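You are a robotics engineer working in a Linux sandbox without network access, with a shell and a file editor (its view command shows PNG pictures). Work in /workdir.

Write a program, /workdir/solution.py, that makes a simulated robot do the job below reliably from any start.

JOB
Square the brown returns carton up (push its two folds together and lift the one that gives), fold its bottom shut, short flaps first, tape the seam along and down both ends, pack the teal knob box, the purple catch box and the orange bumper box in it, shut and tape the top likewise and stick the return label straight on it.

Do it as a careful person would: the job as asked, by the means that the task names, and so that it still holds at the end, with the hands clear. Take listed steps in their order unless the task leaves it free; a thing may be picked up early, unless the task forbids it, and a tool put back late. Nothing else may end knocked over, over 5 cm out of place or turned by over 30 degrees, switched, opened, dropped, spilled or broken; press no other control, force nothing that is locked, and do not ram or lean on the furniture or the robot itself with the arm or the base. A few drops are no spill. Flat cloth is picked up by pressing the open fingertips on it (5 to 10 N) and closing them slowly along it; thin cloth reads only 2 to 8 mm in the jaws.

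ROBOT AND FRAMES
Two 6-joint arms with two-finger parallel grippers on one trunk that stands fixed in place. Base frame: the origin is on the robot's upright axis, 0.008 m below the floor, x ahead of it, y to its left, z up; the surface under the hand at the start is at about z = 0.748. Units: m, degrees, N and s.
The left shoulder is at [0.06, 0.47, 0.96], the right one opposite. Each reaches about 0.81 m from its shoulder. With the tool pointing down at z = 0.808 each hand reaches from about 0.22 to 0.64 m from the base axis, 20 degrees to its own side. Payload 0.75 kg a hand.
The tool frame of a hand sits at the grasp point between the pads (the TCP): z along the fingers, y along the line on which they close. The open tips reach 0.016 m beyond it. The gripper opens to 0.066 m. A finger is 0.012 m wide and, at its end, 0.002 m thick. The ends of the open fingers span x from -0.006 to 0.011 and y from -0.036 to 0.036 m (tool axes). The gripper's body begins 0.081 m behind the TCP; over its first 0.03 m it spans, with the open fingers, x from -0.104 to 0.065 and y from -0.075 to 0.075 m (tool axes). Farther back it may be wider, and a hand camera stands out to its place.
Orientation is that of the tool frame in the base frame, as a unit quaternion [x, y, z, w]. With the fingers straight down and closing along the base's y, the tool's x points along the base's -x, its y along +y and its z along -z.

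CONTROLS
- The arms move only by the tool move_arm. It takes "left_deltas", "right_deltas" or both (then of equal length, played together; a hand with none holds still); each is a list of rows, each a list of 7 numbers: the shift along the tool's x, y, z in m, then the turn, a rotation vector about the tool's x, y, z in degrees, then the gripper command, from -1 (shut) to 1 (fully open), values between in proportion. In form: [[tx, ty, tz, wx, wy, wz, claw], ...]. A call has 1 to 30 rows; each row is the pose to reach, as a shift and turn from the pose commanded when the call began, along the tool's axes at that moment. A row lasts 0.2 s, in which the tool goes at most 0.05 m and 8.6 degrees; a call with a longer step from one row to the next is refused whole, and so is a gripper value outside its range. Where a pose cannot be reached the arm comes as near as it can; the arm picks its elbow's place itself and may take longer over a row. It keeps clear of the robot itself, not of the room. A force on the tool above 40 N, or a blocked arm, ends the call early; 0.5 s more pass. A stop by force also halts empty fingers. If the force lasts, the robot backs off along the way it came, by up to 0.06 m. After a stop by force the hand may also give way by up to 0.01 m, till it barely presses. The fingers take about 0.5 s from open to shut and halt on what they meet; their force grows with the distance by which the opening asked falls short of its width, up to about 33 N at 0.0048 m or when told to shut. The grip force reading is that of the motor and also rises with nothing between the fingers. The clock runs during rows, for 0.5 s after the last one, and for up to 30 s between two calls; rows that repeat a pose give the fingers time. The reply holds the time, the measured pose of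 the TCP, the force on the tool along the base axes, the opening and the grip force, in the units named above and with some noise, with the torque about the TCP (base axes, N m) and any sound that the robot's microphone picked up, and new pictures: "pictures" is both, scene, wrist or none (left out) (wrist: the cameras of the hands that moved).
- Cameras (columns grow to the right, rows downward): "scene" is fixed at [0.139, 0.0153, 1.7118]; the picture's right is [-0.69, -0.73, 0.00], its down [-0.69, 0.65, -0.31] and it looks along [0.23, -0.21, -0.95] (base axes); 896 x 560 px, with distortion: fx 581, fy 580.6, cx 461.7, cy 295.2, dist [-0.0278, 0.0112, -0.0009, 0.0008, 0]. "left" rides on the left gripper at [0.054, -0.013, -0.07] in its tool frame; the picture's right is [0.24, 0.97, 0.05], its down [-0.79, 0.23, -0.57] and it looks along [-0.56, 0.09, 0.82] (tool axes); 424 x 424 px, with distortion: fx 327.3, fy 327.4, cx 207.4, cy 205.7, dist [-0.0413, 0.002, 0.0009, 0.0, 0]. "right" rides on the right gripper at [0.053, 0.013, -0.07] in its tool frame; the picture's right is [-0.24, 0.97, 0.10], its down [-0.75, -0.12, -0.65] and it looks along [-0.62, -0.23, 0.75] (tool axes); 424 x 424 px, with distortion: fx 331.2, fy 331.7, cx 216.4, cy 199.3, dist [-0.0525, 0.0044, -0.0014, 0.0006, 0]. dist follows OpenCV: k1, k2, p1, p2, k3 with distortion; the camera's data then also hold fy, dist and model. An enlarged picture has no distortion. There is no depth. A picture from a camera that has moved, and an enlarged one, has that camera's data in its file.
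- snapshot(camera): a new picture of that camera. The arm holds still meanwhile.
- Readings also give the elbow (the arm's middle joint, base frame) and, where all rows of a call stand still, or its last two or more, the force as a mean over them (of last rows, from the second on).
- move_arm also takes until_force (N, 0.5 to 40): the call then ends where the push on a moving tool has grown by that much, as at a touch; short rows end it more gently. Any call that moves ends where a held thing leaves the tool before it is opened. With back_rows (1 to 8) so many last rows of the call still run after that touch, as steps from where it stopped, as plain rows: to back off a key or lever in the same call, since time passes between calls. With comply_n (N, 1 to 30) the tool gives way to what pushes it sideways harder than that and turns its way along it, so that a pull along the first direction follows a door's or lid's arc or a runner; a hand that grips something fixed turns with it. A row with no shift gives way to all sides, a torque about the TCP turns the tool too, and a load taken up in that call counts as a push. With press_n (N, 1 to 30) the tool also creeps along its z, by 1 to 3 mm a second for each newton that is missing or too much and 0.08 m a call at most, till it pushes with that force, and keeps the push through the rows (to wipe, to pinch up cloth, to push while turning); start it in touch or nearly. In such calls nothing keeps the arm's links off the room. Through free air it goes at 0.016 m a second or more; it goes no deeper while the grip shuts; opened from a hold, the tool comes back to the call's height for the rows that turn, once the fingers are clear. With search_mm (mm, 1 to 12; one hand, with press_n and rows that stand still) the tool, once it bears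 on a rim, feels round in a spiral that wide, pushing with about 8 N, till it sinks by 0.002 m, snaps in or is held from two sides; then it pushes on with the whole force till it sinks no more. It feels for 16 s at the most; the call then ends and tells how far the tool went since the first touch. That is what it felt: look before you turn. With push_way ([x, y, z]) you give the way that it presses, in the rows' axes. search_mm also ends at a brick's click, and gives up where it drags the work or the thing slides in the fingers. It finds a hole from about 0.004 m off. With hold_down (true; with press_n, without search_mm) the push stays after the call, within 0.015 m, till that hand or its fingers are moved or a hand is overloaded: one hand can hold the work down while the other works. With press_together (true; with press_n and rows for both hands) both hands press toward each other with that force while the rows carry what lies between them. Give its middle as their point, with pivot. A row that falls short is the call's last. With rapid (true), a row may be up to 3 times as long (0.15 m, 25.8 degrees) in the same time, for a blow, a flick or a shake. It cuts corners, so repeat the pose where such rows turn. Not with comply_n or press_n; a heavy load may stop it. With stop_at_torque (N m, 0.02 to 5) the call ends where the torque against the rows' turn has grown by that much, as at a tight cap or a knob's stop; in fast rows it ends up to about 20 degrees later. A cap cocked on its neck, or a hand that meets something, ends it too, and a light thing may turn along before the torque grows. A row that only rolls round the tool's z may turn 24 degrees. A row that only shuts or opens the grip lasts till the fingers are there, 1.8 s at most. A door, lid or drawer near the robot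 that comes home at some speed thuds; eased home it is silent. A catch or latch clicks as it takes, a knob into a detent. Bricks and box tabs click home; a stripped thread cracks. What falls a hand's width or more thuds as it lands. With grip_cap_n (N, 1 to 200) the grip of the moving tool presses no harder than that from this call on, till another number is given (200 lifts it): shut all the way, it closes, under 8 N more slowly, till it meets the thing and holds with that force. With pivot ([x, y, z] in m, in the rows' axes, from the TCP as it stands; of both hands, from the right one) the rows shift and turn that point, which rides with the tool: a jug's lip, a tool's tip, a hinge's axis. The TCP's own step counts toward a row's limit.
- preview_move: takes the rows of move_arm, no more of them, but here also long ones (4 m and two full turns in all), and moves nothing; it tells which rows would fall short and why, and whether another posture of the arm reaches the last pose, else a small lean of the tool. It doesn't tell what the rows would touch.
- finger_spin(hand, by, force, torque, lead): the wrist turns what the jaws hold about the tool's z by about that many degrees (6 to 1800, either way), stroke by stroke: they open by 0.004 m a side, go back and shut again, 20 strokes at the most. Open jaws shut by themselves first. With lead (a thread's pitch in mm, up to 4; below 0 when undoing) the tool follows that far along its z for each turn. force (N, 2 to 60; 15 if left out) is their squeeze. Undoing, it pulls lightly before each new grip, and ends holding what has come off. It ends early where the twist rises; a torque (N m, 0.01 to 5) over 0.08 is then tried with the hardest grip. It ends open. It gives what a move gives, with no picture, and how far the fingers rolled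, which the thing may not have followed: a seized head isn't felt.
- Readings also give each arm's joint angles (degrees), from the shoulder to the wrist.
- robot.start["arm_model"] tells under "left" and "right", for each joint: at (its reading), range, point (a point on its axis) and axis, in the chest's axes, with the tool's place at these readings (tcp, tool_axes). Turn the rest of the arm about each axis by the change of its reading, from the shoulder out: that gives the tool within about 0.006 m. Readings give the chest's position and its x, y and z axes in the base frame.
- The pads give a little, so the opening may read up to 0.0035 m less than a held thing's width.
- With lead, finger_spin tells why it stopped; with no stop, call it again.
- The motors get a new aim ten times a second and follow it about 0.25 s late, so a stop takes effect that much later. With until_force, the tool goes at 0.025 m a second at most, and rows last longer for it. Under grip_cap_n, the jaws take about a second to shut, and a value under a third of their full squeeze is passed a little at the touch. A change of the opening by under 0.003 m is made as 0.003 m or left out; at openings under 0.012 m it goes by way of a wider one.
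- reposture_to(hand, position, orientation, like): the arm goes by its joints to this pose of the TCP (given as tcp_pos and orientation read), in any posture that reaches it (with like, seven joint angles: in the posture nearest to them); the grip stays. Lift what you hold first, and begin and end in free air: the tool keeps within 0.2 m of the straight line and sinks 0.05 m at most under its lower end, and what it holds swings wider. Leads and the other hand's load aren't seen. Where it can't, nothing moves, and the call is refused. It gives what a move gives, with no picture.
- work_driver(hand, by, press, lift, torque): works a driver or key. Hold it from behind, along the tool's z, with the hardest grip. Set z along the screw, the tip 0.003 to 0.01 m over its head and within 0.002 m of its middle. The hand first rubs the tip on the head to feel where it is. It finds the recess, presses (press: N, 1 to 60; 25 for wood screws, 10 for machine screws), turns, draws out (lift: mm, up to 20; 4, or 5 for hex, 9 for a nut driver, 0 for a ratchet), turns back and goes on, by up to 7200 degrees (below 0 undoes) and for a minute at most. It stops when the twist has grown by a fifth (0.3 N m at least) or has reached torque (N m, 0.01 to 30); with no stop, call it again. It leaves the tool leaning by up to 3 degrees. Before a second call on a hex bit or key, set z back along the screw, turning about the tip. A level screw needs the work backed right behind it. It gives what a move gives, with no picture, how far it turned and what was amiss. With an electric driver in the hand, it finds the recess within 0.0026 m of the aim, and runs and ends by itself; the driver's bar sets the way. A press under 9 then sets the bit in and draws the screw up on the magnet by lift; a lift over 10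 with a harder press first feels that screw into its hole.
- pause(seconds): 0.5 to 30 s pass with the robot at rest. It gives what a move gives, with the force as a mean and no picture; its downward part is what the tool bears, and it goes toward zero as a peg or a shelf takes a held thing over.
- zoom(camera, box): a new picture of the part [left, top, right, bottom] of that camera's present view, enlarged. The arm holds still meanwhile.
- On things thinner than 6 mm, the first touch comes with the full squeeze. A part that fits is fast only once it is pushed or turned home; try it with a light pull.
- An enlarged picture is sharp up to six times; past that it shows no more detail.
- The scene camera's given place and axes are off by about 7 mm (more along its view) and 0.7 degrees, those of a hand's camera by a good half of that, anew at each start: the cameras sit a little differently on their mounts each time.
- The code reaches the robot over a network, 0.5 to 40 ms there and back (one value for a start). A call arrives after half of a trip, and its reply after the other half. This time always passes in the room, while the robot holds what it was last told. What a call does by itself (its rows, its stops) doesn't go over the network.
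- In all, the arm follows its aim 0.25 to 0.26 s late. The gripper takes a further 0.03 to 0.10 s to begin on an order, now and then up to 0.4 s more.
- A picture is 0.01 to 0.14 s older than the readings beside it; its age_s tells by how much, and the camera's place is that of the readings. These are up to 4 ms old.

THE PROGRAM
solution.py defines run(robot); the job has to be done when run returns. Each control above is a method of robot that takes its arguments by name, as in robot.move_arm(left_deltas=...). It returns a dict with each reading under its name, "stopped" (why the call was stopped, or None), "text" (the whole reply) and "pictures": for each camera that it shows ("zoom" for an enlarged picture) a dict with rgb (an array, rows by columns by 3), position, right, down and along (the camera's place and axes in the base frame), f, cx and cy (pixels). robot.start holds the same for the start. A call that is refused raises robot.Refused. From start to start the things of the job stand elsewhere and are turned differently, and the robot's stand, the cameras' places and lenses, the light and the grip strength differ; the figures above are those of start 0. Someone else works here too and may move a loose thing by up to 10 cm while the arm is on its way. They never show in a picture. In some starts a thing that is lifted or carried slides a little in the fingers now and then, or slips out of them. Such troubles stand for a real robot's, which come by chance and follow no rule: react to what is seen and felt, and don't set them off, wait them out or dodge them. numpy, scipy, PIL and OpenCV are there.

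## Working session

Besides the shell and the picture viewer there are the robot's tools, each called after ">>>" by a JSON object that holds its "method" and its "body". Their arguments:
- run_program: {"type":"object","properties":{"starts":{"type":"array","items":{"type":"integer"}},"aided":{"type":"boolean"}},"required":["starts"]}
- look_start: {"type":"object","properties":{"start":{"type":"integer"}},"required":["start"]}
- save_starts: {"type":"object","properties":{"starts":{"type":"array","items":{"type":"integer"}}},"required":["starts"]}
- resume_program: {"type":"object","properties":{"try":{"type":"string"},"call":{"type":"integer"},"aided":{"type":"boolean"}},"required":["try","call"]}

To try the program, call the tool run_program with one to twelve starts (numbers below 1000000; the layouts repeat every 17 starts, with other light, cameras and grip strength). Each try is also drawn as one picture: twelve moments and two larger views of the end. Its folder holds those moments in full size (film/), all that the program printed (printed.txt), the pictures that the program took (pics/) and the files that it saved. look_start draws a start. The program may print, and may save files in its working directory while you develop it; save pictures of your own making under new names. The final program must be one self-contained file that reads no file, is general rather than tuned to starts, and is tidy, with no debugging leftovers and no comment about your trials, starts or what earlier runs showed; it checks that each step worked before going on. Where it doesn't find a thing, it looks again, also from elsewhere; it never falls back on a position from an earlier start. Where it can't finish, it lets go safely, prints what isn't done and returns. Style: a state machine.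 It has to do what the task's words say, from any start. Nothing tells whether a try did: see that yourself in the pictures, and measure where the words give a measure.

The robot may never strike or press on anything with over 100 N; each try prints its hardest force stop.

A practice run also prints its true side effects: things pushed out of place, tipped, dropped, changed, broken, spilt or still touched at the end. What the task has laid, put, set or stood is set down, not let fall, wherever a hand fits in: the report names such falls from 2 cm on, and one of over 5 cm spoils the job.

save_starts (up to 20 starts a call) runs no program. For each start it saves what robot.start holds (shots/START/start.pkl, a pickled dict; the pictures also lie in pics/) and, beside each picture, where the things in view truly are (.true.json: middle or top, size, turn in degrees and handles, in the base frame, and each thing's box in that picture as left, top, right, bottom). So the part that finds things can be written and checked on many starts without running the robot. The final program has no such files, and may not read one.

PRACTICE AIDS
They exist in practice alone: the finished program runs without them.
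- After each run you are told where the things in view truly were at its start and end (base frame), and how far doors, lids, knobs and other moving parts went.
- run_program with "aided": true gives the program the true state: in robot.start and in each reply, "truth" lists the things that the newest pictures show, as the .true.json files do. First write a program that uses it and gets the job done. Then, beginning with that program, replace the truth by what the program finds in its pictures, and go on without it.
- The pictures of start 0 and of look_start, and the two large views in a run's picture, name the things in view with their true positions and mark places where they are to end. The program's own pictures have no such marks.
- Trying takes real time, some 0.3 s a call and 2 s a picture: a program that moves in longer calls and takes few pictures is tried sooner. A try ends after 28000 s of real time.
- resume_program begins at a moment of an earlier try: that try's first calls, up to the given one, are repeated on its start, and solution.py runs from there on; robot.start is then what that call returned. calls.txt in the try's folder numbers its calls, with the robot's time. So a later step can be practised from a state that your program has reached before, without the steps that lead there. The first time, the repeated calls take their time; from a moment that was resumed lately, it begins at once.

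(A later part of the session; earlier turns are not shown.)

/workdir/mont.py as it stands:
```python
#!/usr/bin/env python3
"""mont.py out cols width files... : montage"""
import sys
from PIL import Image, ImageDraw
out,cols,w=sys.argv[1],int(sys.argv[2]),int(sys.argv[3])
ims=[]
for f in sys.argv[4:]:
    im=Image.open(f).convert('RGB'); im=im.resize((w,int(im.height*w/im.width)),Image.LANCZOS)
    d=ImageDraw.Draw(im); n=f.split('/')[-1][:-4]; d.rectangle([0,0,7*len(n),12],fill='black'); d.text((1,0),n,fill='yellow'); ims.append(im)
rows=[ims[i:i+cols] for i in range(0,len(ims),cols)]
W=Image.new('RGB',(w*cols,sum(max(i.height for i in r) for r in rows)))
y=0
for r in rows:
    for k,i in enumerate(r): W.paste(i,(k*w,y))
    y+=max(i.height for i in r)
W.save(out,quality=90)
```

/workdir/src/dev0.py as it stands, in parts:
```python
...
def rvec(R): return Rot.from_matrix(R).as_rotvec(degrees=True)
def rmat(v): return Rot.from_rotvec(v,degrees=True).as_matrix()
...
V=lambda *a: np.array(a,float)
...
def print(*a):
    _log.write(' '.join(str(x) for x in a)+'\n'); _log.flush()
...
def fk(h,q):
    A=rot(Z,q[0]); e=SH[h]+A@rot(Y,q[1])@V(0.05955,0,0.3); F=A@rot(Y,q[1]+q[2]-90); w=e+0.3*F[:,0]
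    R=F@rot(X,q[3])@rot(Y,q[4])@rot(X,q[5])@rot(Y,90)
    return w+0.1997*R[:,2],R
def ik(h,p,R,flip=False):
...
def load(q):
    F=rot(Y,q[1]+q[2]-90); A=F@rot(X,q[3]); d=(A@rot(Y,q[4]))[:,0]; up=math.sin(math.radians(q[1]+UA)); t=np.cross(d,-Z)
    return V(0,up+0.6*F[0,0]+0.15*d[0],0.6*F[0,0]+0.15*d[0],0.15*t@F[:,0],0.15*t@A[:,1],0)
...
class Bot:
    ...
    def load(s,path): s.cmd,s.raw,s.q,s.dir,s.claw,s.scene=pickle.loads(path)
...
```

```bash
cd /workdir; for e in 23 24 25 26 27 28; do echo "#### e$e"; cat exp/e$e.py; done; cat exp/ba.py; ls runs/044* runs/043*
```

```text
#### e23
def run(robot):
    b=Bot(robot); b.load(STATE); zt=0.743
    az=-31; m=V(0.348,-0.1245,0.923); u=rot(Z,az)@X; n=rot(Z,az+90)@X; s=-u
    def look(h=0.22): b.zoom_at(m+0.05*u,h); b.tell(); gun_rel(b); print(b.q['right'].round())
    def C(a):
        N=math.cos(math.radians(a))*u+math.sin(math.radians(a))*Z
        return tool(m+0.1135*u+0.012*N-0.02*(N@u)*u-0.012*N[2]*Z,s,Z,-85,24.2)
    T=lambda d,ph,dz=-0.012: tool(m+d*u+(0.012+dz)*Z,-Z,s,ph,24.2)
    b.go(right=[C(a) for a in (0,30,60,90)],v=0.03,hold=1); look()
    b.go(right=T(0.06,-15),v=0.03,hold=1); look()
    b.go(right=T(0.03,-15),v=0.03,hold=1); look(); b.save('s1'); b.snap('left'); b.snap()
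#### e24
def run(robot):
    b=Bot(robot); b.load(STATE); zt=0.743
    az=-32; m=V(0.3495,-0.1235,0.923); u=rot(Z,az)@X; n=rot(Z,az+90)@X; s=-u
    def look(h=0.22): b.zoom_at(m,h); b.tell(); print(b.q['left'].round(),b.q['right'].round())
    T=lambda d,ph,dz=-0.012: tool(m+d*u+(0.012+dz)*Z+0.003*n,-Z,s,ph,25.5)
    p,R=b.cmd['left']; b.go(left=[(p+0.04*Z,R),(p+0.09*Z+0.03*s,R)],v=0.05); look()
    RL=aim(-100,25,0); h=m+0.058*n
    b.travel(left=tip(h+0.09*Z+0.04*n,RL,0))
    b.go(left=[tip(h+0.02*Z,RL,0),tip(h-0.015*Z,RL,0)],v=0.05,hold=1)
    for d,ph in ((0.01,-10),(-0.01,-5),(-0.03,0),(-0.06,5),(-0.09,12),(-0.11,15)):
        b.go(right=T(d,ph),v=0.04,hold=1); look()
    b.save('s1'); gun_rel(b)
    b.go(right=T(-0.11,15,0.04),v=0.04,hold=1); look()
    b.go(right=(T(-0.11,15,0.04)[0]-0.13*n,None),v=0.08,hold=1); look()
    b.save('s2')
#### e25
def run(robot):
    b=Bot(robot); b.load(STATE); zt=0.743
    az=-32; m=V(0.3495,-0.1235,0.923); u=rot(Z,az)@X; n=rot(Z,az+90)@X; s=-u
    def look(h=0.22): b.zoom_at(m,h); b.tell(); gun_rel(b); print(b.q['left'].round(),b.q['right'].round())
    def G(d,z,lean,F=0*Z,side=0):
        at=m+d*u+z*Z+side*n; return push('right',tool(at,-Z,s,-lean,26.4),at,F)
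    b.quiet=True
    b.go(right=[G(0.13,0.04,0,side=-0.13),G(0.15,-0.04,0,side=-0.12),G(0.15,-0.05,-2)]); b.quiet=False
    for F in (2,4,6,8):
        print('F',F); b.go(right=G(0.1255,-0.05,-2,F*s),v=0.04,hold=3); b.go(right=G(0.1255,-0.02,-2,F*s),v=0.03,hold=1)
        if 'heard' in b.last: break
        b.quiet=True; b.go(right=[G(0.14,-0.02,-2),G(0.14,-0.05,-2)]); b.quiet=False
    look(); b.go(right=G(0.1255,0,-2,F*s),v=0.03,hold=1)
    b.go(right=[G(0.1255,0.0,-2),G(0.12,0.018,3),G(0.105,0.016,8),G(0.1,0.012,8,-6*Z)],v=0.04)
    b.go(right=G(0.04,0.012,8,-6*Z),v=0.04); b.go(right=G(-0.03,0.012,-3,-6*Z),v=0.04); look()
    b.go(right=[G(-0.03,0.05,-3),G(-0.03,0.05,-3,side=-0.15)]); look(); b.save('s1')
#### e26
def run(robot):
    b=Bot(robot); b.load(STATE); zt=0.743
    az=-32; m=V(0.3495,-0.1235,0.923); u=rot(Z,az)@X; n=rot(Z,az+90)@X; s=-u
    def look(h=0.15): b.zoom_at(m+0.1*s,h); b.tell(); gun_rel(b); print(b.q['left'].round(),b.q['right'].round())
    def G(d,z,lean,F=0*Z,side=0):
        at=m+d*u+z*Z+side*n; return push('right',tool(at,-Z,s,-lean,26.4),at,F)
    b.quiet=True
    b.travel(right=fk('right',V(-10,-25,85,0,95,150))); b.travel(right=fk('right',V(-10,-25,85,0,95,-165)))
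    b.travel(right=G(-0.05,0.08,35,side=-0.1)); b.go(right=G(-0.06,0.03,45),hold=1); look(); b.quiet=False
    b.go(right=G(-0.06,0.012,45,-4*Z),v=0.04,hold=1); b.go(right=G(-0.105,0.012,58,-4*Z),v=0.04); look()
    b.go(right=[G(-0.115,0.016,58),G(-0.135,0.01,58),G(-0.135,-0.012,58)],v=0.04,hold=1); look(); b.save('s0')
    for F in (2,3,4,6):
        print('F',F); b.go(right=G(-0.1255,-0.012,58,F*u),v=0.04,hold=3)
        if 'heard' in b.last: break
    for z in (-0.03,-0.045,-0.06,-0.08):
        b.go(right=G(-0.1255,z,58,(F+0.5)*u),v=0.03,hold=1)
    look()
    b.go(right=G(-0.15,-0.08,58)); look(); b.go(right=G(-0.15,-0.04,45,side=-0.1)); look(); b.save('s1')
#### e27
def run(robot):
    b=Bot(robot); b.scene=b.snap(); zt=0.743; b.quiet=True
    for h in SH: b.jump(h,*b.pose(h))
    L=V(0.503,0.23,0.818); a=rot(Z,24)@X; c=rot(Z,114)@X; g=L-0.046*a+0.026*c; RL=aim(24-50,25,90)
    def look():
        b.zoom_at(L,0.15); print(b.truth.get('return label'),b.q['left'].round())
    b.travel(left=fk('left',V(-45,-10,90,-73,51,95))); b.travel(left=fk('left',V(-40,-10,100,150,40,-80)))
    b.travel(left=tip(g-0.06*RL[:,2]+0.1*Z,RL,-0.2)); b.quiet=False
    b.go(left=tip(g-0.03*V(*RL[:2,2],0),RL,-0.2),hold=1,pictures='wrist'); b.save('s0')
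    b.go(left=tip(g,RL,-0.2),v=0.04,hold=1,pictures='wrist'); b.go(left=(None,None,-1),hold=2,pictures='wrist'); look()
    b.go(left=tip(g+0.02*Z-0.005*a,RL),v=0.03,hold=1,pictures='wrist'); look()
    b.go(left=tip(g+0.08*Z-0.02*a,RL),v=0.04,hold=1,pictures='wrist'); look(); b.save('s1')
#### e28
def run(robot):
    b=Bot(robot); b.load(STATE); b.quiet=True
    az=-30; m=V(0.402,-0.0645,0.923); u=rot(Z,az)@X; n=rot(Z,az+90)@X
    g=m-0.046*u+0.051*n; RL=aim(az-50,0,90)
    def look():
        b.zoom_at(m,0.18); print(b.truth.get('return label'),b.q['left'].round()); b.tell()
    p,R=b.cmd['left']
    b.go(left=[(p+0.13*Z,R),tip(g+0.1*Z,RL)],hold=2,pictures='wrist'); look(); b.quiet=False
    for z in (0.05,0.035,0.022):
        b.go(left=tip(g+z*Z,RL),v=0.04,hold=2,pictures='wrist'); look()
    RR=aim(az+110,50,0); P=lambda d,z: tip(m+d*u+0.025*n+z*Z,RR,-0.5)
    b.go(right=(b.cmd['right'][0]+0.2*Z,None)); b.go(right=P(0.04,0.05)); b.save('s0')
    b.go(right=P(0.04,-0.008),v=0.04,hold=2); look()
    b.go(left=(None,None,-0.5),hold=2,pictures='wrist'); b.go(left=tip(g+0.022*Z+0.04*n,RL,-0.5),v=0.03,hold=1,pictures='wrist'); look()
    b.go(left=tip(g+0.08*Z+0.12*n,RL,-0.5),right=(P(0.04,0.08)[0]-0.1*n,RR)); look(); b.save('s1')
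from dev0 import *
from builtins import print
from scipy.optimize import least_squares
import scipy.sparse as sp
D,S=pickle.load(open('../runs/006_start8/id.pkl','rb')); zt=0.749
def KD(c): return np.array([[c['f'],0,c['cx']],[0,c.get('fy',c['f']),c['cy']],[0,0,1]]),np.array(c.get('dist',np.zeros(5)),float)
def RC(c):
    M=np.column_stack([c['right'],c['down'],c['along']]); u,_,v=np.linalg.svd(M); return u@v
def proj(c,P):
    K,d=KD(c); q=(P-c['position'])@RC(c); z=np.maximum(q[...,2],1e-3); x=q[...,0]/z;y=q[...,1]/z; r=np.minimum(x*x+y*y,2); k=1+d[0]*r+d[1]*r*r
    return np.stack([K[0,0]*(x*k+2*d[2]*x*y+d[3]*(r+2*x*x))+K[0,2],K[1,1]*(y*k+d[2]*(r+2*y*y)+2*d[3]*x*y)+K[1,2]],-1)
gx,gy=np.meshgrid(np.arange(0.15,1.0,0.001),np.arange(-0.65,0.65,0.001)); G=np.stack([gx,gy,gx*0+zt+0.02],-1)
sift=cv2.SIFT_create(contrastThreshold=0.01); F=[]
for h,r,c,_ in S:
    uv=proj(c,G).astype(np.float32); g=cv2.cvtColor(c['rgb'],cv2.COLOR_RGB2GRAY); o=cv2.remap(g,uv[...,0],uv[...,1],cv2.INTER_LINEAR)
    m=cv2.erode(cv2.remap(np.full_like(g,255),uv[...,0],uv[...,1],cv2.INTER_NEAREST),np.ones((9,9),np.uint8))
    k,d=sift.detectAndCompute(o,m); P=np.array([[0.15+a.pt[0]*.001,-0.65+a.pt[1]*.001,zt+0.02] for a in k]); q=(P-c['position'])@RC(c)
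    F.append((P,q[:,:2]/q[:,2:],d,np.array([a.angle for a in k])))
par={}
def find(a):
    while par.setdefault(a,a)!=a: a=par[a]
    return a
bf=cv2.BFMatcher()
for i in range(1,len(S)):
  for j in range(max(i+1,4),len(S)):
    m=[(a.queryIdx,a.trainIdx) for a,b in bf.knnMatch(F[i][2],F[j][2],k=2) if a.distance<0.7*b.distance]
    m=np.array([(a,b) for a,b in m if np.linalg.norm(F[i][0][a]-F[j][0][b])<0.25 and abs((F[i][3][a]-F[j][3][b]+180)%360-180)<20])
    if len(m)<12: continue
    E,ok=cv2.findEssentialMat(F[i][1][m[:,0]],F[j][1][m[:,1]],np.eye(3),cv2.RANSAC,0.999,0.003)
    if ok.sum()<10: continue
    for a,b in m[ok[:,0]>0]: par[find((i,a))]=find((j,b))
T={}
for a in list(par): T.setdefault(find(a),[]).append(a)
T=[t for t in T.values() if len({i for i,_ in t})==len(t)>=3]
obs=[(n,0 if i<4 else i-3,*F[i][1][a]) for n,t in enumerate(T) for i,a in t]
P0=np.array([F[min(t)[0]][0][min(t)[1]] for t in T])
pickle.dump((obs,P0),open('/tmp/obs.pkl','wb')); print(len(T),np.bincount([o[1] for o in obs]))
obs=np.array(obs); pi=obs[:,0].astype(int); ci=obs[:,1].astype(int); C=[S[0]]+S[4:]; n=len(C)
R0=np.array([RC(c[2]) for c in C]); p0=np.array([c[2]['position'] for c in C])
sig=np.tile([.01]*3+[.05]*3,(n,1)); sig[0]=[.002]*3+[.004]*3
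def res(a,P):
    R=R0@Rot.from_rotvec(a[:,3:]).as_matrix(); q=np.einsum('ni,nij->nj',P[pi]-p0[ci]-a[ci,:3],R[ci]); return (q[:,:2]/q[:,2:]-obs[:,2:])*np.where(ci==0,1500,500)[:,None]
a=np.zeros((n,6)); P=P0.copy(); N=len(obs)
from scipy.sparse.linalg import spsolve
for it,sc in enumerate([100,100,50,50,30,20,10,10,5,5,3,3,2,2,1,1,1,1,1,1]):
    r=res(a,P); w=1/np.sqrt(1+(r**2).sum(1)/sc**2); I=[];J=[];W=[]
    for k in range(9):
        if k<6: a2=a.copy();a2[:,k]+=1e-6; d=(res(a2,P)-r)/1e-6; col=ci*6+k
        else: P2=P.copy();P2[:,k-6]+=1e-6; d=(res(a,P2)-r)/1e-6; col=n*6+pi*3+k-6
        I+=[np.arange(N)*2,np.arange(N)*2+1];J+=[col,col];W+=[d[:,0]*w,d[:,1]*w]
    Jm=sp.csr_matrix((np.concatenate(W),(np.concatenate(I),np.concatenate(J))),shape=(2*N,n*6+P.size))
    pr=np.concatenate([1/sig.ravel()**2,np.full(P.size,30.)]); x=np.concatenate([a.ravel(),P.ravel()*0])
    dx=spsolve((Jm.T@Jm+sp.diags(pr)).tocsc(),-Jm.T@(r*w[:,None]).ravel()-pr*x)*(0.5 if it<3 else 1); a+=dx[:n*6].reshape(n,6); P+=dx[n*6:].reshape(-1,3)
e=np.linalg.norm(res(a,P),axis=1); print('med',np.median(e),'scene',a[0,:3]*1000,np.degrees(a[0,3:]))
print('z hist',np.histogram(P[:,2],np.arange(0.73,0.8,0.004))[0])
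out=[]
for k in range(1,n):
    h,r,c,_=C[k]; p=np.array(r[h+'_tcp_pos']); R=Rot.from_quat(r[h+'_orientation']).as_matrix(); dR=R0[k]@Rot.from_rotvec(a[k,3:]).as_matrix()@R0[k].T
    dp=p0[k]+a[k,:3]+dR@(p-p0[k])-p; out.append((h,toq(h,r[h+'_joint angles']),p+dp,dR@R,(e[ci==k]<2).sum()))
    print(h[0],(e[ci==k]<2).sum(),'dp',np.round(dp*1000),'dr',np.round(rvec(dR),1),'tool',np.round(R.T@dp*1000),np.round(R.T@rvec(dR),1),np.round(out[-1][1]))
pickle.dump(out,open('/tmp/true.pkl','wb'))
runs/043_start2:
calls.txt
film
film.png
joints.txt
log.txt
pics
printed.txt
s0.pkl
s1.pkl
solution.py

runs/044_start2:
calls.txt
film
film.png
log.txt
pics
printed.txt
solution.py
```

View /workdir/start0/pics/000_scene.png

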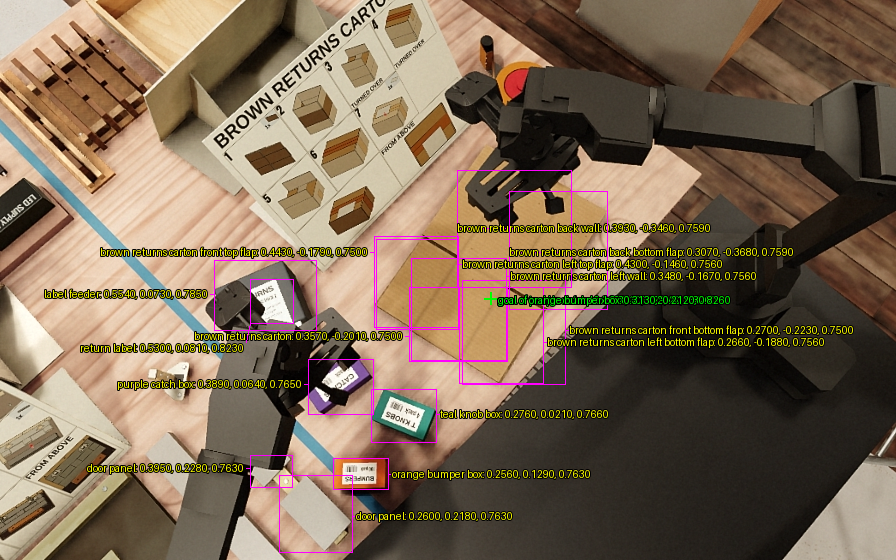

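```bash
cd /workdir/src; cp ../exp/ba.py /tmp/ba.py; time python3 - <<'E' 2>&1 | tail -60
import sys; sys.path.insert(0,'.')
exec(open('/tmp/ba.py').read())
E
cat ../exp/e3.py | head -30; cat ../exp/fric.py
```

```text
861 [646 162 115  77 150 178 151 203 115  19 113  77  29  62  58 127  89 197 138  74 131 223 157 161 125 168 135 120  79]
med 0.36506776509616906 scene [1.334 0.428 0.578] [0.38  0.051 0.227]
z hist [  2   1   1   5  55 163  38 115  80  11   7   4   7  34 128  11   5]
r 145 dp [-8.  4. -4.] dr [ 0.4 -0.2  3.1] tool [4. 9. 1.] [-1.3 -0.7 -2.8] [ 33.  -7. 100.  -3.  67.  -6.]
r 108 dp [-6.  6.  4.] dr [ 2.1 -3.   1.2] tool [2. 9. 1.] [-0.8 -2.1 -3.1] [ 11.  -4. 119.  44.  71. -37.]
r 72 dp [-8.  5. -3.] dr [1.4 0.3 2.6] tool [6. 8. 3.] [-1.7 -0.2 -2.4] [ 38.   1. 117.  -0.  54.  11.]
r 139 dp [-2.  3. -3.] dr [0.  2.  3.5] tool [3. 4. 2.] [-0.9  1.6 -3.6] [ 66.  25.  67. -16.  87.  68.]
r 163 dp [-1.  3. -0.] dr [-0.3  0.2  2.7] tool [1. 3. 1.] [-0.7  0.8 -2.5] [ 61.  22.  86. -16.  50.  67.]
r 138 dp [ 3.  1. -0.] dr [-0.9  0.7  2.8] tool [-1.  2.  2.] [ 0.2  1.2 -2.8] [ 58.  24.  75. -22.  59. 104.]
r 177 dp [2. 2. 4.] dr [ 0.3 -1.7  2.1] tool [-1.  5. -1.] [-0.9  0.1 -2.5] [51. 11. 88. 14. 44. 64.]
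r 103 dp [ 3. -1. -0.] dr [ 0.8 -0.4  2.9] tool [-2.  2.  0.] [ 0.   1.4 -2.6] [ 52.  17.  86.   4.  55. 119.]
r 18 dp [-5. -1. -5.] dr [0.9 2.  2.8] tool [ 5. -3.  4.] [-0.5  1.9 -2.9] [ 52.   3. 119. -20.  62.  95.]
r 102 dp [-3.  4. -1.] dr [-0.6 -0.   2.3] tool [3. 4. 1.] [-0.6  0.4 -2.2] [ 48.   2. 109. -16.  41.  48.]
r 65 dp [-0.  2. -1.] dr [-0.2 -0.7  2. ] tool [1. 1. 1.] [-0.5  0.3 -2. ] [ 48. -12. 138.  -3.  25.  81.]
r 27 dp [-4.  8. -1.] dr [ 2.5 -0.9  2.4] tool [5. 6. 4.] [-1.7  0.4 -3.1] [ 27.   0. 112.  22.  75.  37.]
r 58 dp [ 4. -0. -1.] dr [ 0.6 -2.9  0.6] tool [-2.  3.  1.] [-1.8  0.2 -2.5] [ 31.   1. 135.  71.  38.  48.]
r 53 dp [ 2. -2. -2.] dr [ 2.1 -1.   2.6] tool [-2.  2.  1.] [ 0.4  1.9 -2.9] [ 24.  11.  92.  24.  71. 117.]
l 117 dp [ 3. -0.  2.] dr [-0.5  1.3  1.1] tool [-4.  0. -1.] [ 0.3  0.7 -1.6] [-28. -13. 138. -24.  33.   7.]
l 79 dp [4. 4. 2.] dr [-0.3  0.3  1.5] tool [-3.  4.  2.] [-0.5  0.7 -1.3] [-60.  18.  96.  43.  70. -73.]
l 182 dp [-1. -2. -0.] dr [-0.3  1.   1.4] tool [-1. -1.  0.] [ 1.   0.3 -1.4] [-45.  18.  83.   9.  73.  22.]
l 132 dp [-1. -1. -1.] dr [0.  0.9 1.5] tool [-1. -1.  0.] [ 0.8  0.6 -1.5] [-58.  25.  82.   8.  70.   7.]
l 64 dp [3. 4. 1.] dr [-0.  -0.2  1.4] tool [-2.  4.  3.] [-0.3  0.7 -1.1] [-66.  12. 104.  34.  89. -58.]
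l 122 dp [ 2.  2. -1.] dr [-0.3  0.1  1.4] tool [-0.  1.  3.] [ 0.6  0.7 -1.1] [-58.  19.  79.  38. 101.  -8.]
l 202 dp [ 0.  0. -1.] dr [0.1 0.5 1.4] tool [ 0. -0.  1.] [ 0.5  0.8 -1.2] [-65.  28.  69.  19.  91. -10.]
l 149 dp [-1.  2. -2.] dr [-0.   0.2  1.6] tool [ 1. -1.  3.] [ 0.8  0.6 -1.3] [-70.  18. 102.  30.  81.   3.]
l 152 dp [-1. -0. -2.] dr [-0.6  0.8  1.3] tool [-1. -2.  1.] [ 1.  -0.1 -1.3] [-46. -21. 117.  27.  73.  43.]
l 119 dp [-2.  0. -1.] dr [-0.1  0.5  1.6] tool [ 0. -2.  0.] [ 0.9  0.1 -1.4] [-37.   4. 116.  16.  69.  39.]
l 156 dp [-4. -2.  0.] dr [-0.4  1.4  1.4] tool [-3. -3. -0.] [ 1.  -0.8 -1.5] [-33.   4. 102.  -1.  67.  85.]
l 128 dp [-3. -2.  0.] dr [-0.1  1.2  1.3] tool [-3. -3. -0.] [ 1.1 -0.2 -1.3] [-38.  20.  82.   1.  76.  60.]
l 108 dp [-0. -0. -1.] dr [-0.1  1.   1.7] tool [-0. -0.  1.] [ 0.6  0.8 -1.7] [-67.  12. 102.  22.  54.  -9.]
l 70 dp [-0. -1.  0.] dr [0.2 1.2 1.5] tool [-1. -1. -0.] [ 0.7  0.7 -1.7] [-53.  16. 100. -10.  61.   4.]
def run(robot):
    b=Bot(robot); b.scene=robot.start['pictures']['scene']; rng=np.random.default_rng(0); D=[]; shots=[]
    b.rep=lambda *a:None
    b.jump('left',V(0.3,0.55,1.1),aim(0,90)); b.jump('right',V(0.15,-0.8,1.1),aim(-70,90))
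    r=robot.snapshot(camera='scene'); shots.append(('scene',None,r['pictures']['scene'],r['truth']))
    for y in (0.2,-0.1,-0.35): shots.append(('scene',None,b.zoom_at(V(0.45,y,0.75),0.36),None))
    for h,s in (('right',-1),('left',1)):
        p=V(0.38,s*0.25,1.0); R=aim(-s*30,80); b.jump(h,p,R)
        for i in range(70):
            while True:
                k=[0.12,0.03,0.008,0.003,0.03][i%5]
                p2=p+rng.normal(size=3)*k; R2=rmat(rng.normal(size=3)*k*200)@R; q=ik(h,p2,R2)
                if q is not None and (q>LO+15).all() and (q<HI-10).all() and q[4]>25 and q[2]>35 and 0.27<p2[0]<0.43 and -0.1<s*p2[1]<0.4 and 0.88<p2[2]<1.08 and R2[2,2]<-0.6 and abs(q[5])<130: break
            p,R=p2,R2; q0=toq(h,b.last[h+'_joint angles']); c0=b.cmd[h]; hold=int(rng.integers(0,2))*3
            r=b.go(**{h:(p,R)},hold=hold,**({'pictures':'wrist'} if i%5==0 else {}))
            D.append(dict(h=h,q0=q0,c0=c0,c=(p,R),qc=q,q=toq(h,r[h+'_joint angles']),pose=b.pose(h),hold=hold,F=r[h+'_force'],M=r[h+'_moment'],keys=[k for k in r if 'reach' in k]))
            if i%5==0: shots.append((h,{k:v for k,v in r.items() if k!='pictures'},r['pictures'][h],r['truth']))
        b.jump(h,V(0.15,s*0.8,1.1),aim(s*70,90))
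    pickle.dump((D,shots),open('id.pkl','wb'))
from dev0 import *
from builtins import print
D,S=pickle.load(open('../runs/006_start8/id.pkl','rb'))
def load(q):
    F=rot(Y,q[1]+q[2]-90); A=F@rot(X,q[3]); d=(A@rot(Y,q[4]))[:,0]; up=math.sin(math.radians(q[1]+UA))
    t=np.cross(d,-Z)
    return V(0,up+0.6*F[0,0]+0.15*d[0],0.6*F[0,0]+0.15*d[0],0.15*t@F[:,0],0.15*t@A[:,1],0)
for hh in (['right'],['left'],['right','left']):
  for j in range(6):
    A=[];y=[]
    for d in D:
        if d['h'] not in hh: continue
        p0,R0=d['c0'];p,R=d['c']; qa=ik(d['h'],p+(p0-p)*0.2,R@rmat(rvec(R.T@R0)*.2)); dq=d['qc']-d['q0']
        if abs(dq[j])<2 or np.sign(d['qc'][j]-qa[j])!=np.sign(dq[j]): continue
        s=np.sign(dq[j]); t=load(d['qc'])[j]
        A.append([t,-s,-s*abs(t)]); y.append(d['q'][j]-d['qc'][j])
    A=np.array(A);y=np.array(y); c=np.linalg.lstsq(A,y,rcond=None)[0]; print(hh,j,c,len(y),np.round(np.std(y-A@c),2))
real	0m20.266s
user	0m23.665s
sys	0m1.320s
```

```bash
cd /workdir/src; cat > /tmp/fit.py <<'E'
import sys; sys.path.insert(0,'.')
from dev0 import *
from builtins import print
from scipy.optimize import least_squares
D,S=pickle.load(open('../runs/006_start8/id.pkl','rb'))
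out=pickle.load(open('/tmp/true.pkl','rb')); C=S[4:]
rows=[]
for (h,qj,p,R,n),(_,r,c,_) in zip(out,C):
    pr=np.array(r[h+'_tcp_pos']); Rr=Rot.from_quat(r[h+'_orientation']).as_matrix(); q=ik(h,pr,Rr)
    qt=ik(h,p,R)
    print(h[0],n,'q-qj',(q-qj).round(1),'dq',(qt-q).round(2),'load',load(q).round(2)[1:5])
    rows.append((h,q,p,R,n))
def res(x,useload):
    o=[]
    for h,q,p,R,n in rows:
        k=0 if h=='right' else 1
        pp,RR=fk(h,q+x[6+6*k:12+6*k]+(x[18+6*k:24+6*k]*load(q) if useload else 0))
        W=rmat(x[3:6]); pp=W@(pp-V(.4,0,.8))+V(.4,0,.8)+x[:3]*.001; RR=W@RR
        o+=list(np.r_[(pp-p)*1000,rvec(RR@R.T)*5]*min(1,n/100))
    return np.r_[o,x[18:]*0.05]
for u in (0,1):
    s=least_squares(res,np.zeros(30),args=(u,)); print(s.x.reshape(5,6)); e=s.fun[:-12].reshape(-1,6); print(e.std(0)); print(e.round(1))
E
python3 /tmp/fit.py
```

```text
r 145 q-qj [ 0.  -0.1  0.1  0.1 -0.1  0. ] dq [ 0.61 -1.09  1.91  1.24 -1.31 -2.72] load [0.72 0.65 0.01 0.05]
r 108 q-qj [-0.  -0.   0.1  0.1 -0.   0. ] dq [ 0.56 -1.93  2.05  2.23 -1.61 -3.57] load [ 0.67  0.55 -0.09 -0.03]
r 72 q-qj [-0.  -0.  -0.   0.  -0.1  0.1] dq [ 0.62 -0.59  1.52  1.92 -1.46 -2.97] load [0.76 0.55 0.   0.02]
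r 139 q-qj [-0.  -0.  -0.  -0.1 -0.  -0. ] dq [-0.35  0.39 -0.31  1.87 -0.38 -3.98] load [1.19 0.6  0.04 0.  ]
r 163 q-qj [ 0.  -0.  -0.1 -0.1  0.   0.2] dq [-0.13  0.29 -0.52  1.45 -0.15 -3.58] load [1.18 0.63 0.03 0.05]
r 138 q-qj [ 0.   0.   0.1 -0.1 -0.1 -0. ] dq [-0.69  0.44 -0.93  1.84  0.18 -4.47] load [1.23 0.65 0.05 0.05]
r 177 q-qj [ 0.1 -0.   0.  -0.1 -0.   0.1] dq [-0.17  0.08 -0.52  0.8  -0.28 -3.16] load [ 1.06  0.68 -0.02  0.09]
r 103 q-qj [-0.   0.  -0.1 -0.1  0.   0.1] dq [-0.94 -0.09  0.38  2.02 -0.81 -4.7 ] load [ 1.11  0.64 -0.01  0.06]
r 18 q-qj [ 0.   0.1 -0.1 -0.1  0.1  0.1] dq [-0.6  -0.43  1.24  1.96 -1.57 -4.18] load [ 0.75  0.5   0.04 -0.01]
r 102 q-qj [-0.   0.   0.1 -0.1 -0.1  0.2] dq [ 0.42  0.15  0.02  0.77 -0.21 -2.42] load [0.86 0.63 0.03 0.07]
r 65 q-qj [-0.1 -0.   0.   0.  -0.1 -0. ] dq [ 0.05  0.25  0.07  0.82 -0.73 -2.73] load [0.54 0.56 0.   0.07]
r 27 q-qj [ 0.   0.  -0.1 -0.1 -0.1 -0. ] dq [ 0.69 -0.31  0.97  1.89 -1.5  -3.24] load [ 0.74  0.54 -0.05 -0.02]
r 58 q-qj [ 0.1  0.  -0.1 -0.  -0.1  0.1] dq [-0.18  0.18  0.69  3.32 -1.24 -5.77] load [ 0.69  0.48 -0.06 -0.04]
r 53 q-qj [-0.  -0.   0.1  0.   0.  -0. ] dq [-1.17  0.07  0.94  2.28 -0.79 -5.12] load [ 0.98  0.6  -0.06  0.01]
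l 117 q-qj [-0.  -0.   0.   0.  -0.  -0.1] dq [ 0.69  0.62 -1.3  -0.4   1.58 -0.82] load [0.52 0.55 0.03 0.05]
l 79 q-qj [ 0.   0.1 -0.1 -0.   0.1 -0. ] dq [ 0.84  0.01 -0.52 -0.6   0.54 -0.09] load [ 1.04  0.55 -0.09 -0.02]
l 182 q-qj [-0.   0.  -0.1  0.  -0.  -0. ] dq [ 0.12  0.6  -0.97 -0.84  1.   -1.  ] load [ 1.1   0.6  -0.02  0.01]
l 132 q-qj [ 0.   0.1 -0.  -0.1 -0.   0. ] dq [ 0.15  0.54 -0.87 -0.82  1.   -0.99] load [ 1.18  0.58 -0.02  0.01]
l 64 q-qj [ 0.  -0.1  0.1  0.1 -0.1 -0.2] dq [ 0.87 -0.04 -0.04 -0.07  0.3  -0.44] load [ 0.88  0.49 -0.08 -0.06]
l 122 q-qj [ 0.1 -0.   0.  -0.  -0.1 -0. ] dq [ 0.55  0.37 -0.45 -0.51  0.38 -0.74] load [ 1.05  0.55 -0.09 -0.04]
l 202 q-qj [-0.  -0.   0.  -0.  -0.1  0. ] dq [ 0.25  0.54 -0.76 -0.57  0.83 -0.86] load [ 1.21  0.58 -0.05 -0.02]
l 149 q-qj [-0.  -0.1  0.1 -0.  -0.1  0. ] dq [ 0.34  0.25  0.03 -0.61  0.3  -1.05] load [ 0.96  0.48 -0.06 -0.05]
l 152 q-qj [ 0.1 -0.  -0.  -0.1 -0.  -0. ] dq [ 0.22  0.32 -0.23 -0.88  0.47 -0.93] load [ 0.45  0.63 -0.07  0.02]
l 119 q-qj [-0. -0.  0.  0. -0. -0.] dq [ 0.17  0.19 -0.16 -0.69  0.57 -1.04] load [ 0.76  0.5  -0.03 -0.02]
l 156 q-qj [ 0.   0.   0.1 -0.2 -0.   0.2] dq [-0.07  0.07 -0.18 -0.98  1.03 -1.19] load [0.85 0.6  0.   0.02]
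l 128 q-qj [ 0.   0.  -0.1 -0.   0.  -0. ] dq [-0.13  0.34 -0.59 -0.79  1.07 -1.26] load [ 1.11  0.59 -0.    0.01]
l 108 q-qj [ 0.1  0.  -0.  -0.1 -0.   0.1] dq [ 0.25  0.49 -0.79 -1.07  0.9  -0.72] load [ 0.98  0.58 -0.04  0.02]
l 70 q-qj [ 0.   0.1 -0.1 -0.1  0.  -0.1] dq [ 0.18  0.47 -0.75 -0.7   1.   -1.18] load [1.01 0.55 0.02 0.01]
[[ 0.342  1.923  0.213  0.192 -0.108 -0.564]
 [-0.509 -0.212  0.383  1.846 -0.475 -4.65 ]
 [ 0.026  0.429 -0.534 -1.012  0.809 -1.586]
 [ 0.     0.     0.     0.     0.     0.   ]
 [ 0.     0.     0.     0.     0.     0.   ]]
[2.51  1.543 1.298 0.511 0.508 0.304]
[[ 3.8 -1.4  2.2  0.   0.2  0.4]
 [ 5.4 -2.3 -2.2  0.6 -0.   0.3]
 [ 3.3 -1.1  1.6 -0.5 -0.5  0.1]
 [-0.3 -0.9  1.3  0.1 -0.4 -0.3]
 [ 0.1 -2.3 -0.9 -0.4  0.1 -0.1]
 [-3.9 -0.2 -1.4  0.5 -0.4 -0. ]
 [-1.6 -1.2 -2.8  0.7  0.5  0.2]
 [-4.1  2.9  0.5 -0.3 -0.4 -0.5]
 [-0.2  0.6  0.4 -0.3  0.  -0.2]
 [ 0.7 -3.  -0.1  0.4 -0.3  0.5]
 [-1.5 -0.2 -0.2  0.1 -0.3 -0.2]
 [ 0.4 -0.8  0.5  0.6 -0.1 -0.1]
 [-1.1  0.8  1.2  0.3  0.1 -0.3]
 [-2.   2.5  2.1  0.1 -1.5 -0.2]
 [-1.   0.  -1.1 -1.7  1.1  0.3]
 [-3.2 -1.9 -2.4 -1.1  0.1  0.5]
 [-0.3  1.3 -0.3  0.2  0.3 -0.4]
 [-1.   2.1 -0.5  0.2  0.2 -0.3]
 [-2.5 -1.3 -0.7 -0.5  0.2  0.4]
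 [-2.5 -1.2  0.2 -0.3 -0.2 -0.7]
 [-2.5  1.3 -0.3 -0.4  0.7 -0.3]
 [-0.5  0.5  1.5 -0.  -0.5 -0.1]
 [ 2.4  0.8  2.  -0.5 -0.3 -0.1]
 [ 3.2 -0.   1.3  0.1 -0.2  0.1]
 [ 4.9  0.5  0.6  0.1 -1.2 -0.3]
 [ 2.6  1.1 -0.1 -0.3 -0.3 -0.2]
 [-0.8  2.7 -0.6  0.1 -0.2 -0.2]
 [-0.5  1.3 -0.1  0.2  0.5 -0.5]]
[[-0.806  2.183  0.679  0.181 -0.149 -0.541]
 [-0.685  0.099  1.105  1.953 -0.357 -4.842]
 [ 0.154  0.992 -1.075 -1.17   0.782 -1.409]
 [ 0.    -0.131 -1.397  0.102 -3.17   0.   ]
 [-0.    -0.349  0.578 -3.865 -1.339  0.   ]]
[2.369 1.48  1.183 0.713 0.6   0.392]
[[ 4.1 -1.2  2.5  0.2 -0.   0.5]
 [ 4.5 -2.6 -2.4  1.1  0.9  0.7]
 [ 2.7 -1.4  1.1 -0.8  0.2  0. ]
 [-0.6 -1.1  0.9 -0.6  0.3 -0.3]
 [ 0.4 -2.  -0.9 -0.3  0.  -0.1]
 [-3.6 -0.1 -1.2  0.6 -0.5  0. ]
 [-0.7 -0.7 -1.9  1.5 -0.6 -0.1]
 [-3.6  3.2  0.7  0.  -0.8 -0.5]
 [-0.4  0.4  0.2 -0.6  0.3 -0.3]
 [ 0.9 -2.7 -0.   0.4 -0.4  0.4]
 [-1.6 -0.2 -0.5 -0.2 -0.3 -0.4]
 [ 0.1 -0.9  0.4  0.6  0.2 -0. ]
 [-1.9  0.6  0.7  0.3  0.8 -0.1]
 [-2.1  2.3  2.1  0.2 -1.4 -0.1]
 [-0.8 -0.1 -1.3 -2.2  1.4  1.2]
 [-2.9 -1.7 -2.1 -0.5 -0.5  0.2]
 [-0.4  1.4 -0.3 -0.2  0.1 -0.4]
 [-1.1  1.9 -0.3 -0.3  0.2 -0.3]
 [-2.5 -1.5 -0.6 -0.   0.1  0.3]
 [-2.3 -0.8  0.6  0.4 -0.7 -0.6]
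 [-2.5  1.4 -0.1 -0.5  0.5 -0.4]
 [-0.5  0.1  1.5  0.4 -0.7 -0.2]
 [ 2.5  0.7  1.6  0.8 -0.  -0.3]
 [ 3.1  0.1  1.   0.2  0.2  0.1]
 [ 4.8  0.4  0.3 -0.5 -0.9 -0.2]
 [ 2.4  1.2 -0.  -1.1 -0.3 -0.2]
 [-0.8  2.4 -0.8  0.1 -0.5 -0.3]
 [-0.6  0.8 -0.1 -0.4  0.8 -0.2]]
```

```bash
cd /workdir/src; cat > /tmp/fit.py <<'E'
import sys; sys.path.insert(0,'.')
from dev0 import *
from builtins import print
from scipy.optimize import least_squares
D,S=pickle.load(open('../runs/006_start8/id.pkl','rb'))
out=pickle.load(open('/tmp/true.pkl','rb')); C=S[4:]
rows=[]
for (h,qj,p,R,n),(_,r,c,_) in zip(out,C):
    pr=np.array(r[h+'_tcp_pos']); Rr=Rot.from_quat(r[h+'_orientation']).as_matrix(); q=ik(h,pr,Rr)
    rows.append((h,q,p,R,n))
def res(x,useload):
    o=[]
    for h,q,p,R,n in rows:
        k=0 if h=='right' else 1
        pp,RR=fk(h,q+x[6+6*k:12+6*k]+(x[30:36]*load(q) if useload else 0)+(x[36:42]*np.tanh(load(q)*60) if useload>1 else 0))
        m=x[18+6*k:24+6*k]; pp=pp+RR@m[:3]*.001; RR=RR@rmat(m[3:])
        W=rmat(x[3:6]); pp=W@(pp-V(.4,0,.8))*(1+x[42]*.01)+V(.4,0,.8)+x[:3]*.001; RR=W@RR
        o+=list(np.r_[(pp-p)*1000,rvec(RR@R.T)*5]*min(1,n/100))
    return np.r_[o,x[18:30]*np.tile([.1,.1,.1,1,1,1],2),x[30:]*0.1]
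for u in (0,1,2):
    s=least_squares(res,np.zeros(48),args=(u,)); print(s.x.reshape(8,6)); e=s.fun[:-30].reshape(-1,6); print(e.std(0))
E
python3 /tmp/fit.py
```

```text
[[-2.358  0.05   0.027  0.28   0.113 -0.573]
 [-0.566 -0.581  0.725  1.734 -0.533 -4.735]
 [ 0.424 -0.142 -0.004 -0.785  0.779 -1.333]
 [-2.009  5.646  3.559  0.111 -0.053 -0.   ]
 [-4.381 -1.031  2.488  0.013 -0.214  0.   ]
 [-0.     0.     0.     0.     0.     0.   ]
 [ 0.     0.     0.     0.     0.     0.   ]
 [ 0.406  0.     0.     0.     0.     0.   ]]
[0.253 0.299 0.203 0.302 0.344 0.281]
[[-2.102  0.038  0.229  0.275  0.096 -0.579]
 [-0.559 -0.589  0.708  1.759 -0.523 -4.741]
 [ 0.4   -0.141 -0.022 -0.758  0.779 -1.37 ]
 [-2.024  5.621  3.629  0.111 -0.068 -0.   ]
 [-4.421 -1.064  2.503  0.02  -0.229  0.   ]
 [ 0.    -0.002  0.087  0.742 -0.545 -0.   ]
 [ 0.     0.     0.     0.     0.     0.   ]
 [ 0.414  0.     0.     0.     0.     0.   ]]
[0.242 0.288 0.198 0.295 0.341 0.279]
[[-2.095  0.029  0.204  0.273  0.096 -0.575]
 [-0.557 -0.598  0.719  1.749 -0.525 -4.732]
 [ 0.402 -0.143 -0.015 -0.763  0.778 -1.361]
 [-1.998  5.604  3.651  0.116 -0.061  0.   ]
 [-4.388 -1.056  2.485  0.016 -0.222  0.   ]
 [-0.     0.     0.07  -0.08  -0.523  0.   ]
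 [ 0.    -0.    -0.     0.046  0.001  0.   ]
 [ 0.409  0.     0.     0.     0.     0.   ]]
[0.244 0.285 0.203 0.29  0.343 0.269]
```

```bash
cd /workdir
python3 - <<'E'
import json,glob,numpy as np
t=json.load(open(glob.glob('shots/0/pics/*scene*.true.json')[0]))
T=t if isinstance(t,list) else t.get('things',t)
for x in T: print({k:v for k,v in x.items() if k not in('box',)})
E
```

```text
{'name': 'brown returns carton', 'centre': [0.357, -0.201, 0.75], 'size': [0.22, 0.101, 0.004], 'yaw': -76.0, 'tilt': 0, 'foot_top_z': [0.748, 0.751]}
{'name': 'teal knob box', 'centre': [0.276, 0.021, 0.766], 'size': [0.089, 0.051, 0.035], 'yaw': 25.0, 'tilt': 0, 'foot_top_z': [0.748, 0.783]}
{'name': 'brown returns carton inside', 'top': [0.313, -0.212, 0.826], 'size': [0.208, 0.138], 'yaw': -76.0}
{'name': 'purple catch box', 'centre': [0.389, 0.064, 0.765], 'size': [0.098, 0.049, 0.033], 'yaw': 85.0, 'tilt': 0, 'foot_top_z': [0.748, 0.781]}
{'name': 'orange bumper box', 'centre': [0.256, 0.129, 0.763], 'size': [0.079, 0.044, 0.03], 'yaw': 48.0, 'tilt': 0, 'foot_top_z': [0.748, 0.777]}
{'name': 'return label', 'centre': [0.53, 0.081, 0.823], 'size': [0.076, 0.114, 0.0], 'yaw': -108.0, 'tilt': 0, 'foot_top_z': [0.822, 0.824]}
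{'name': 'door panel', 'centre': [0.395, 0.228, 0.763], 'size': [0.101, 0.058, 0.006], 'yaw': 4.0, 'tilt': 0, 'foot_top_z': [0.76, 0.766]}
{'name': 'door panel', 'centre': [0.26, 0.218, 0.763], 'size': [0.101, 0.058, 0.006], 'yaw': 4.0, 'tilt': 0, 'foot_top_z': [0.76, 0.766]}
{'name': 'label feeder', 'centre': [0.554, 0.073, 0.785], 'size': [0.12, 0.118, 0.075], 'yaw': -108.0, 'tilt': 0, 'foot_top_z': [0.748, 0.823]}
{'name': 'brown returns carton front bottom flap', 'centre': [0.27, -0.223, 0.75], 'handles': [[0.233, -0.196, 0.75]], 'moves': 'turns', 'axis': [-0.24, 0.97, 0.0], 'pivot': [0.308, -0.213, 0.75], 'now': 0.0, 'shut_open': [90.0, 0.0]}
{'name': 'brown returns carton left bottom flap', 'centre': [0.266, -0.188, 0.756], 'handles': [[0.243, -0.218, 0.757]], 'moves': 'turns', 'axis': [0.24, -0.97, 0.03], 'pivot': [0.303, -0.178, 0.756], 'now': 0.0, 'shut_open': [90.0, 0.0]}
{'name': 'brown returns carton left wall', 'centre': [0.348, -0.167, 0.756], 'moves': 'turns', 'axis': [-0.97, -0.24, 0.0], 'pivot': [0.366, -0.24, 0.757], 'now': 2.0, 'shut_open': [90.0, 0.0]}
{'name': 'brown returns carton back wall', 'centre': [0.393, -0.346, 0.759], 'moves': 'turns', 'axis': [-0.97, -0.24, 0.0], 'pivot': [0.42, -0.453, 0.757], 'now': 178.0, 'shut_open': [90.0, 0.0]}
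{'name': 'brown returns carton back bottom flap', 'centre': [0.307, -0.368, 0.759], 'handles': [[0.287, -0.41, 0.759]], 'moves': 'turns', 'axis': [0.24, -0.97, 0.0], 'pivot': [0.344, -0.359, 0.759], 'now': 0.0, 'shut_open': [90.0, 0.0]}
{'name': 'brown returns carton left top flap', 'centre': [0.43, -0.146, 0.756], 'handles': [[0.459, -0.139, 0.756]], 'moves': 'turns', 'axis': [-0.24, 0.97, -0.03], 'pivot': [0.393, -0.156, 0.756], 'now': 0.0, 'shut_open': [90.0, 0.0]}
{'name': 'brown returns carton front top flap', 'centre': [0.443, -0.179, 0.75], 'handles': [[0.472, -0.172, 0.75]], 'moves': 'turns', 'axis': [0.24, -0.97, 0.0], 'pivot': [0.406, -0.189, 0.75], 'now': 0.0, 'shut_open': [90.0, 0.0]}
```

```bash
cd /workdir; ./mont.py v/a.jpg 3 600 $(for i in 1 5 6 7 10 12; do ls shots/$i/pics/*scene.png; done)
```

```text
(no output)
```

View /workdir/v/a.jpg

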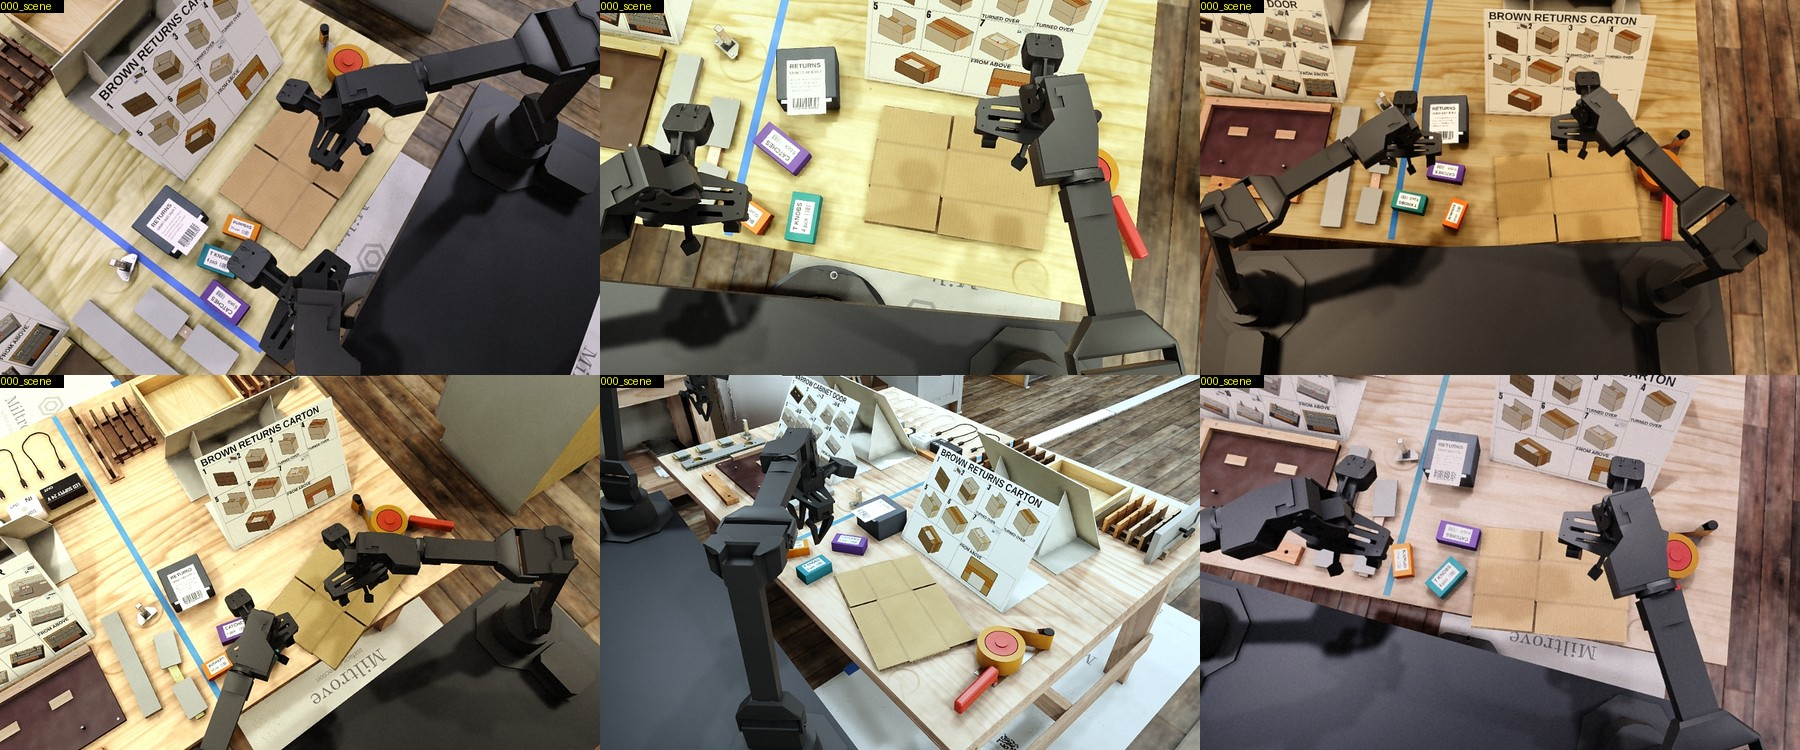

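>>> {"method": "save_starts", "body": {"starts": [19,27,44,61,36,53]}}

```text
shots/19: start.pkl, pics/000_scene.true.json, pics/000_right.true.json, pics/000_left.true.json
shots/27: start.pkl, pics/000_scene.true.json, pics/000_right.true.json, pics/000_left.true.json
shots/44: start.pkl, pics/000_scene.true.json, pics/000_right.true.json, pics/000_left.true.json
shots/61: start.pkl, pics/000_scene.true.json, pics/000_right.true.json, pics/000_left.true.json
shots/36: start.pkl, pics/000_scene.true.json, pics/000_right.true.json, pics/000_left.true.json
shots/53: start.pkl, pics/000_scene.true.json, pics/000_right.true.json, pics/000_left.true.json
```

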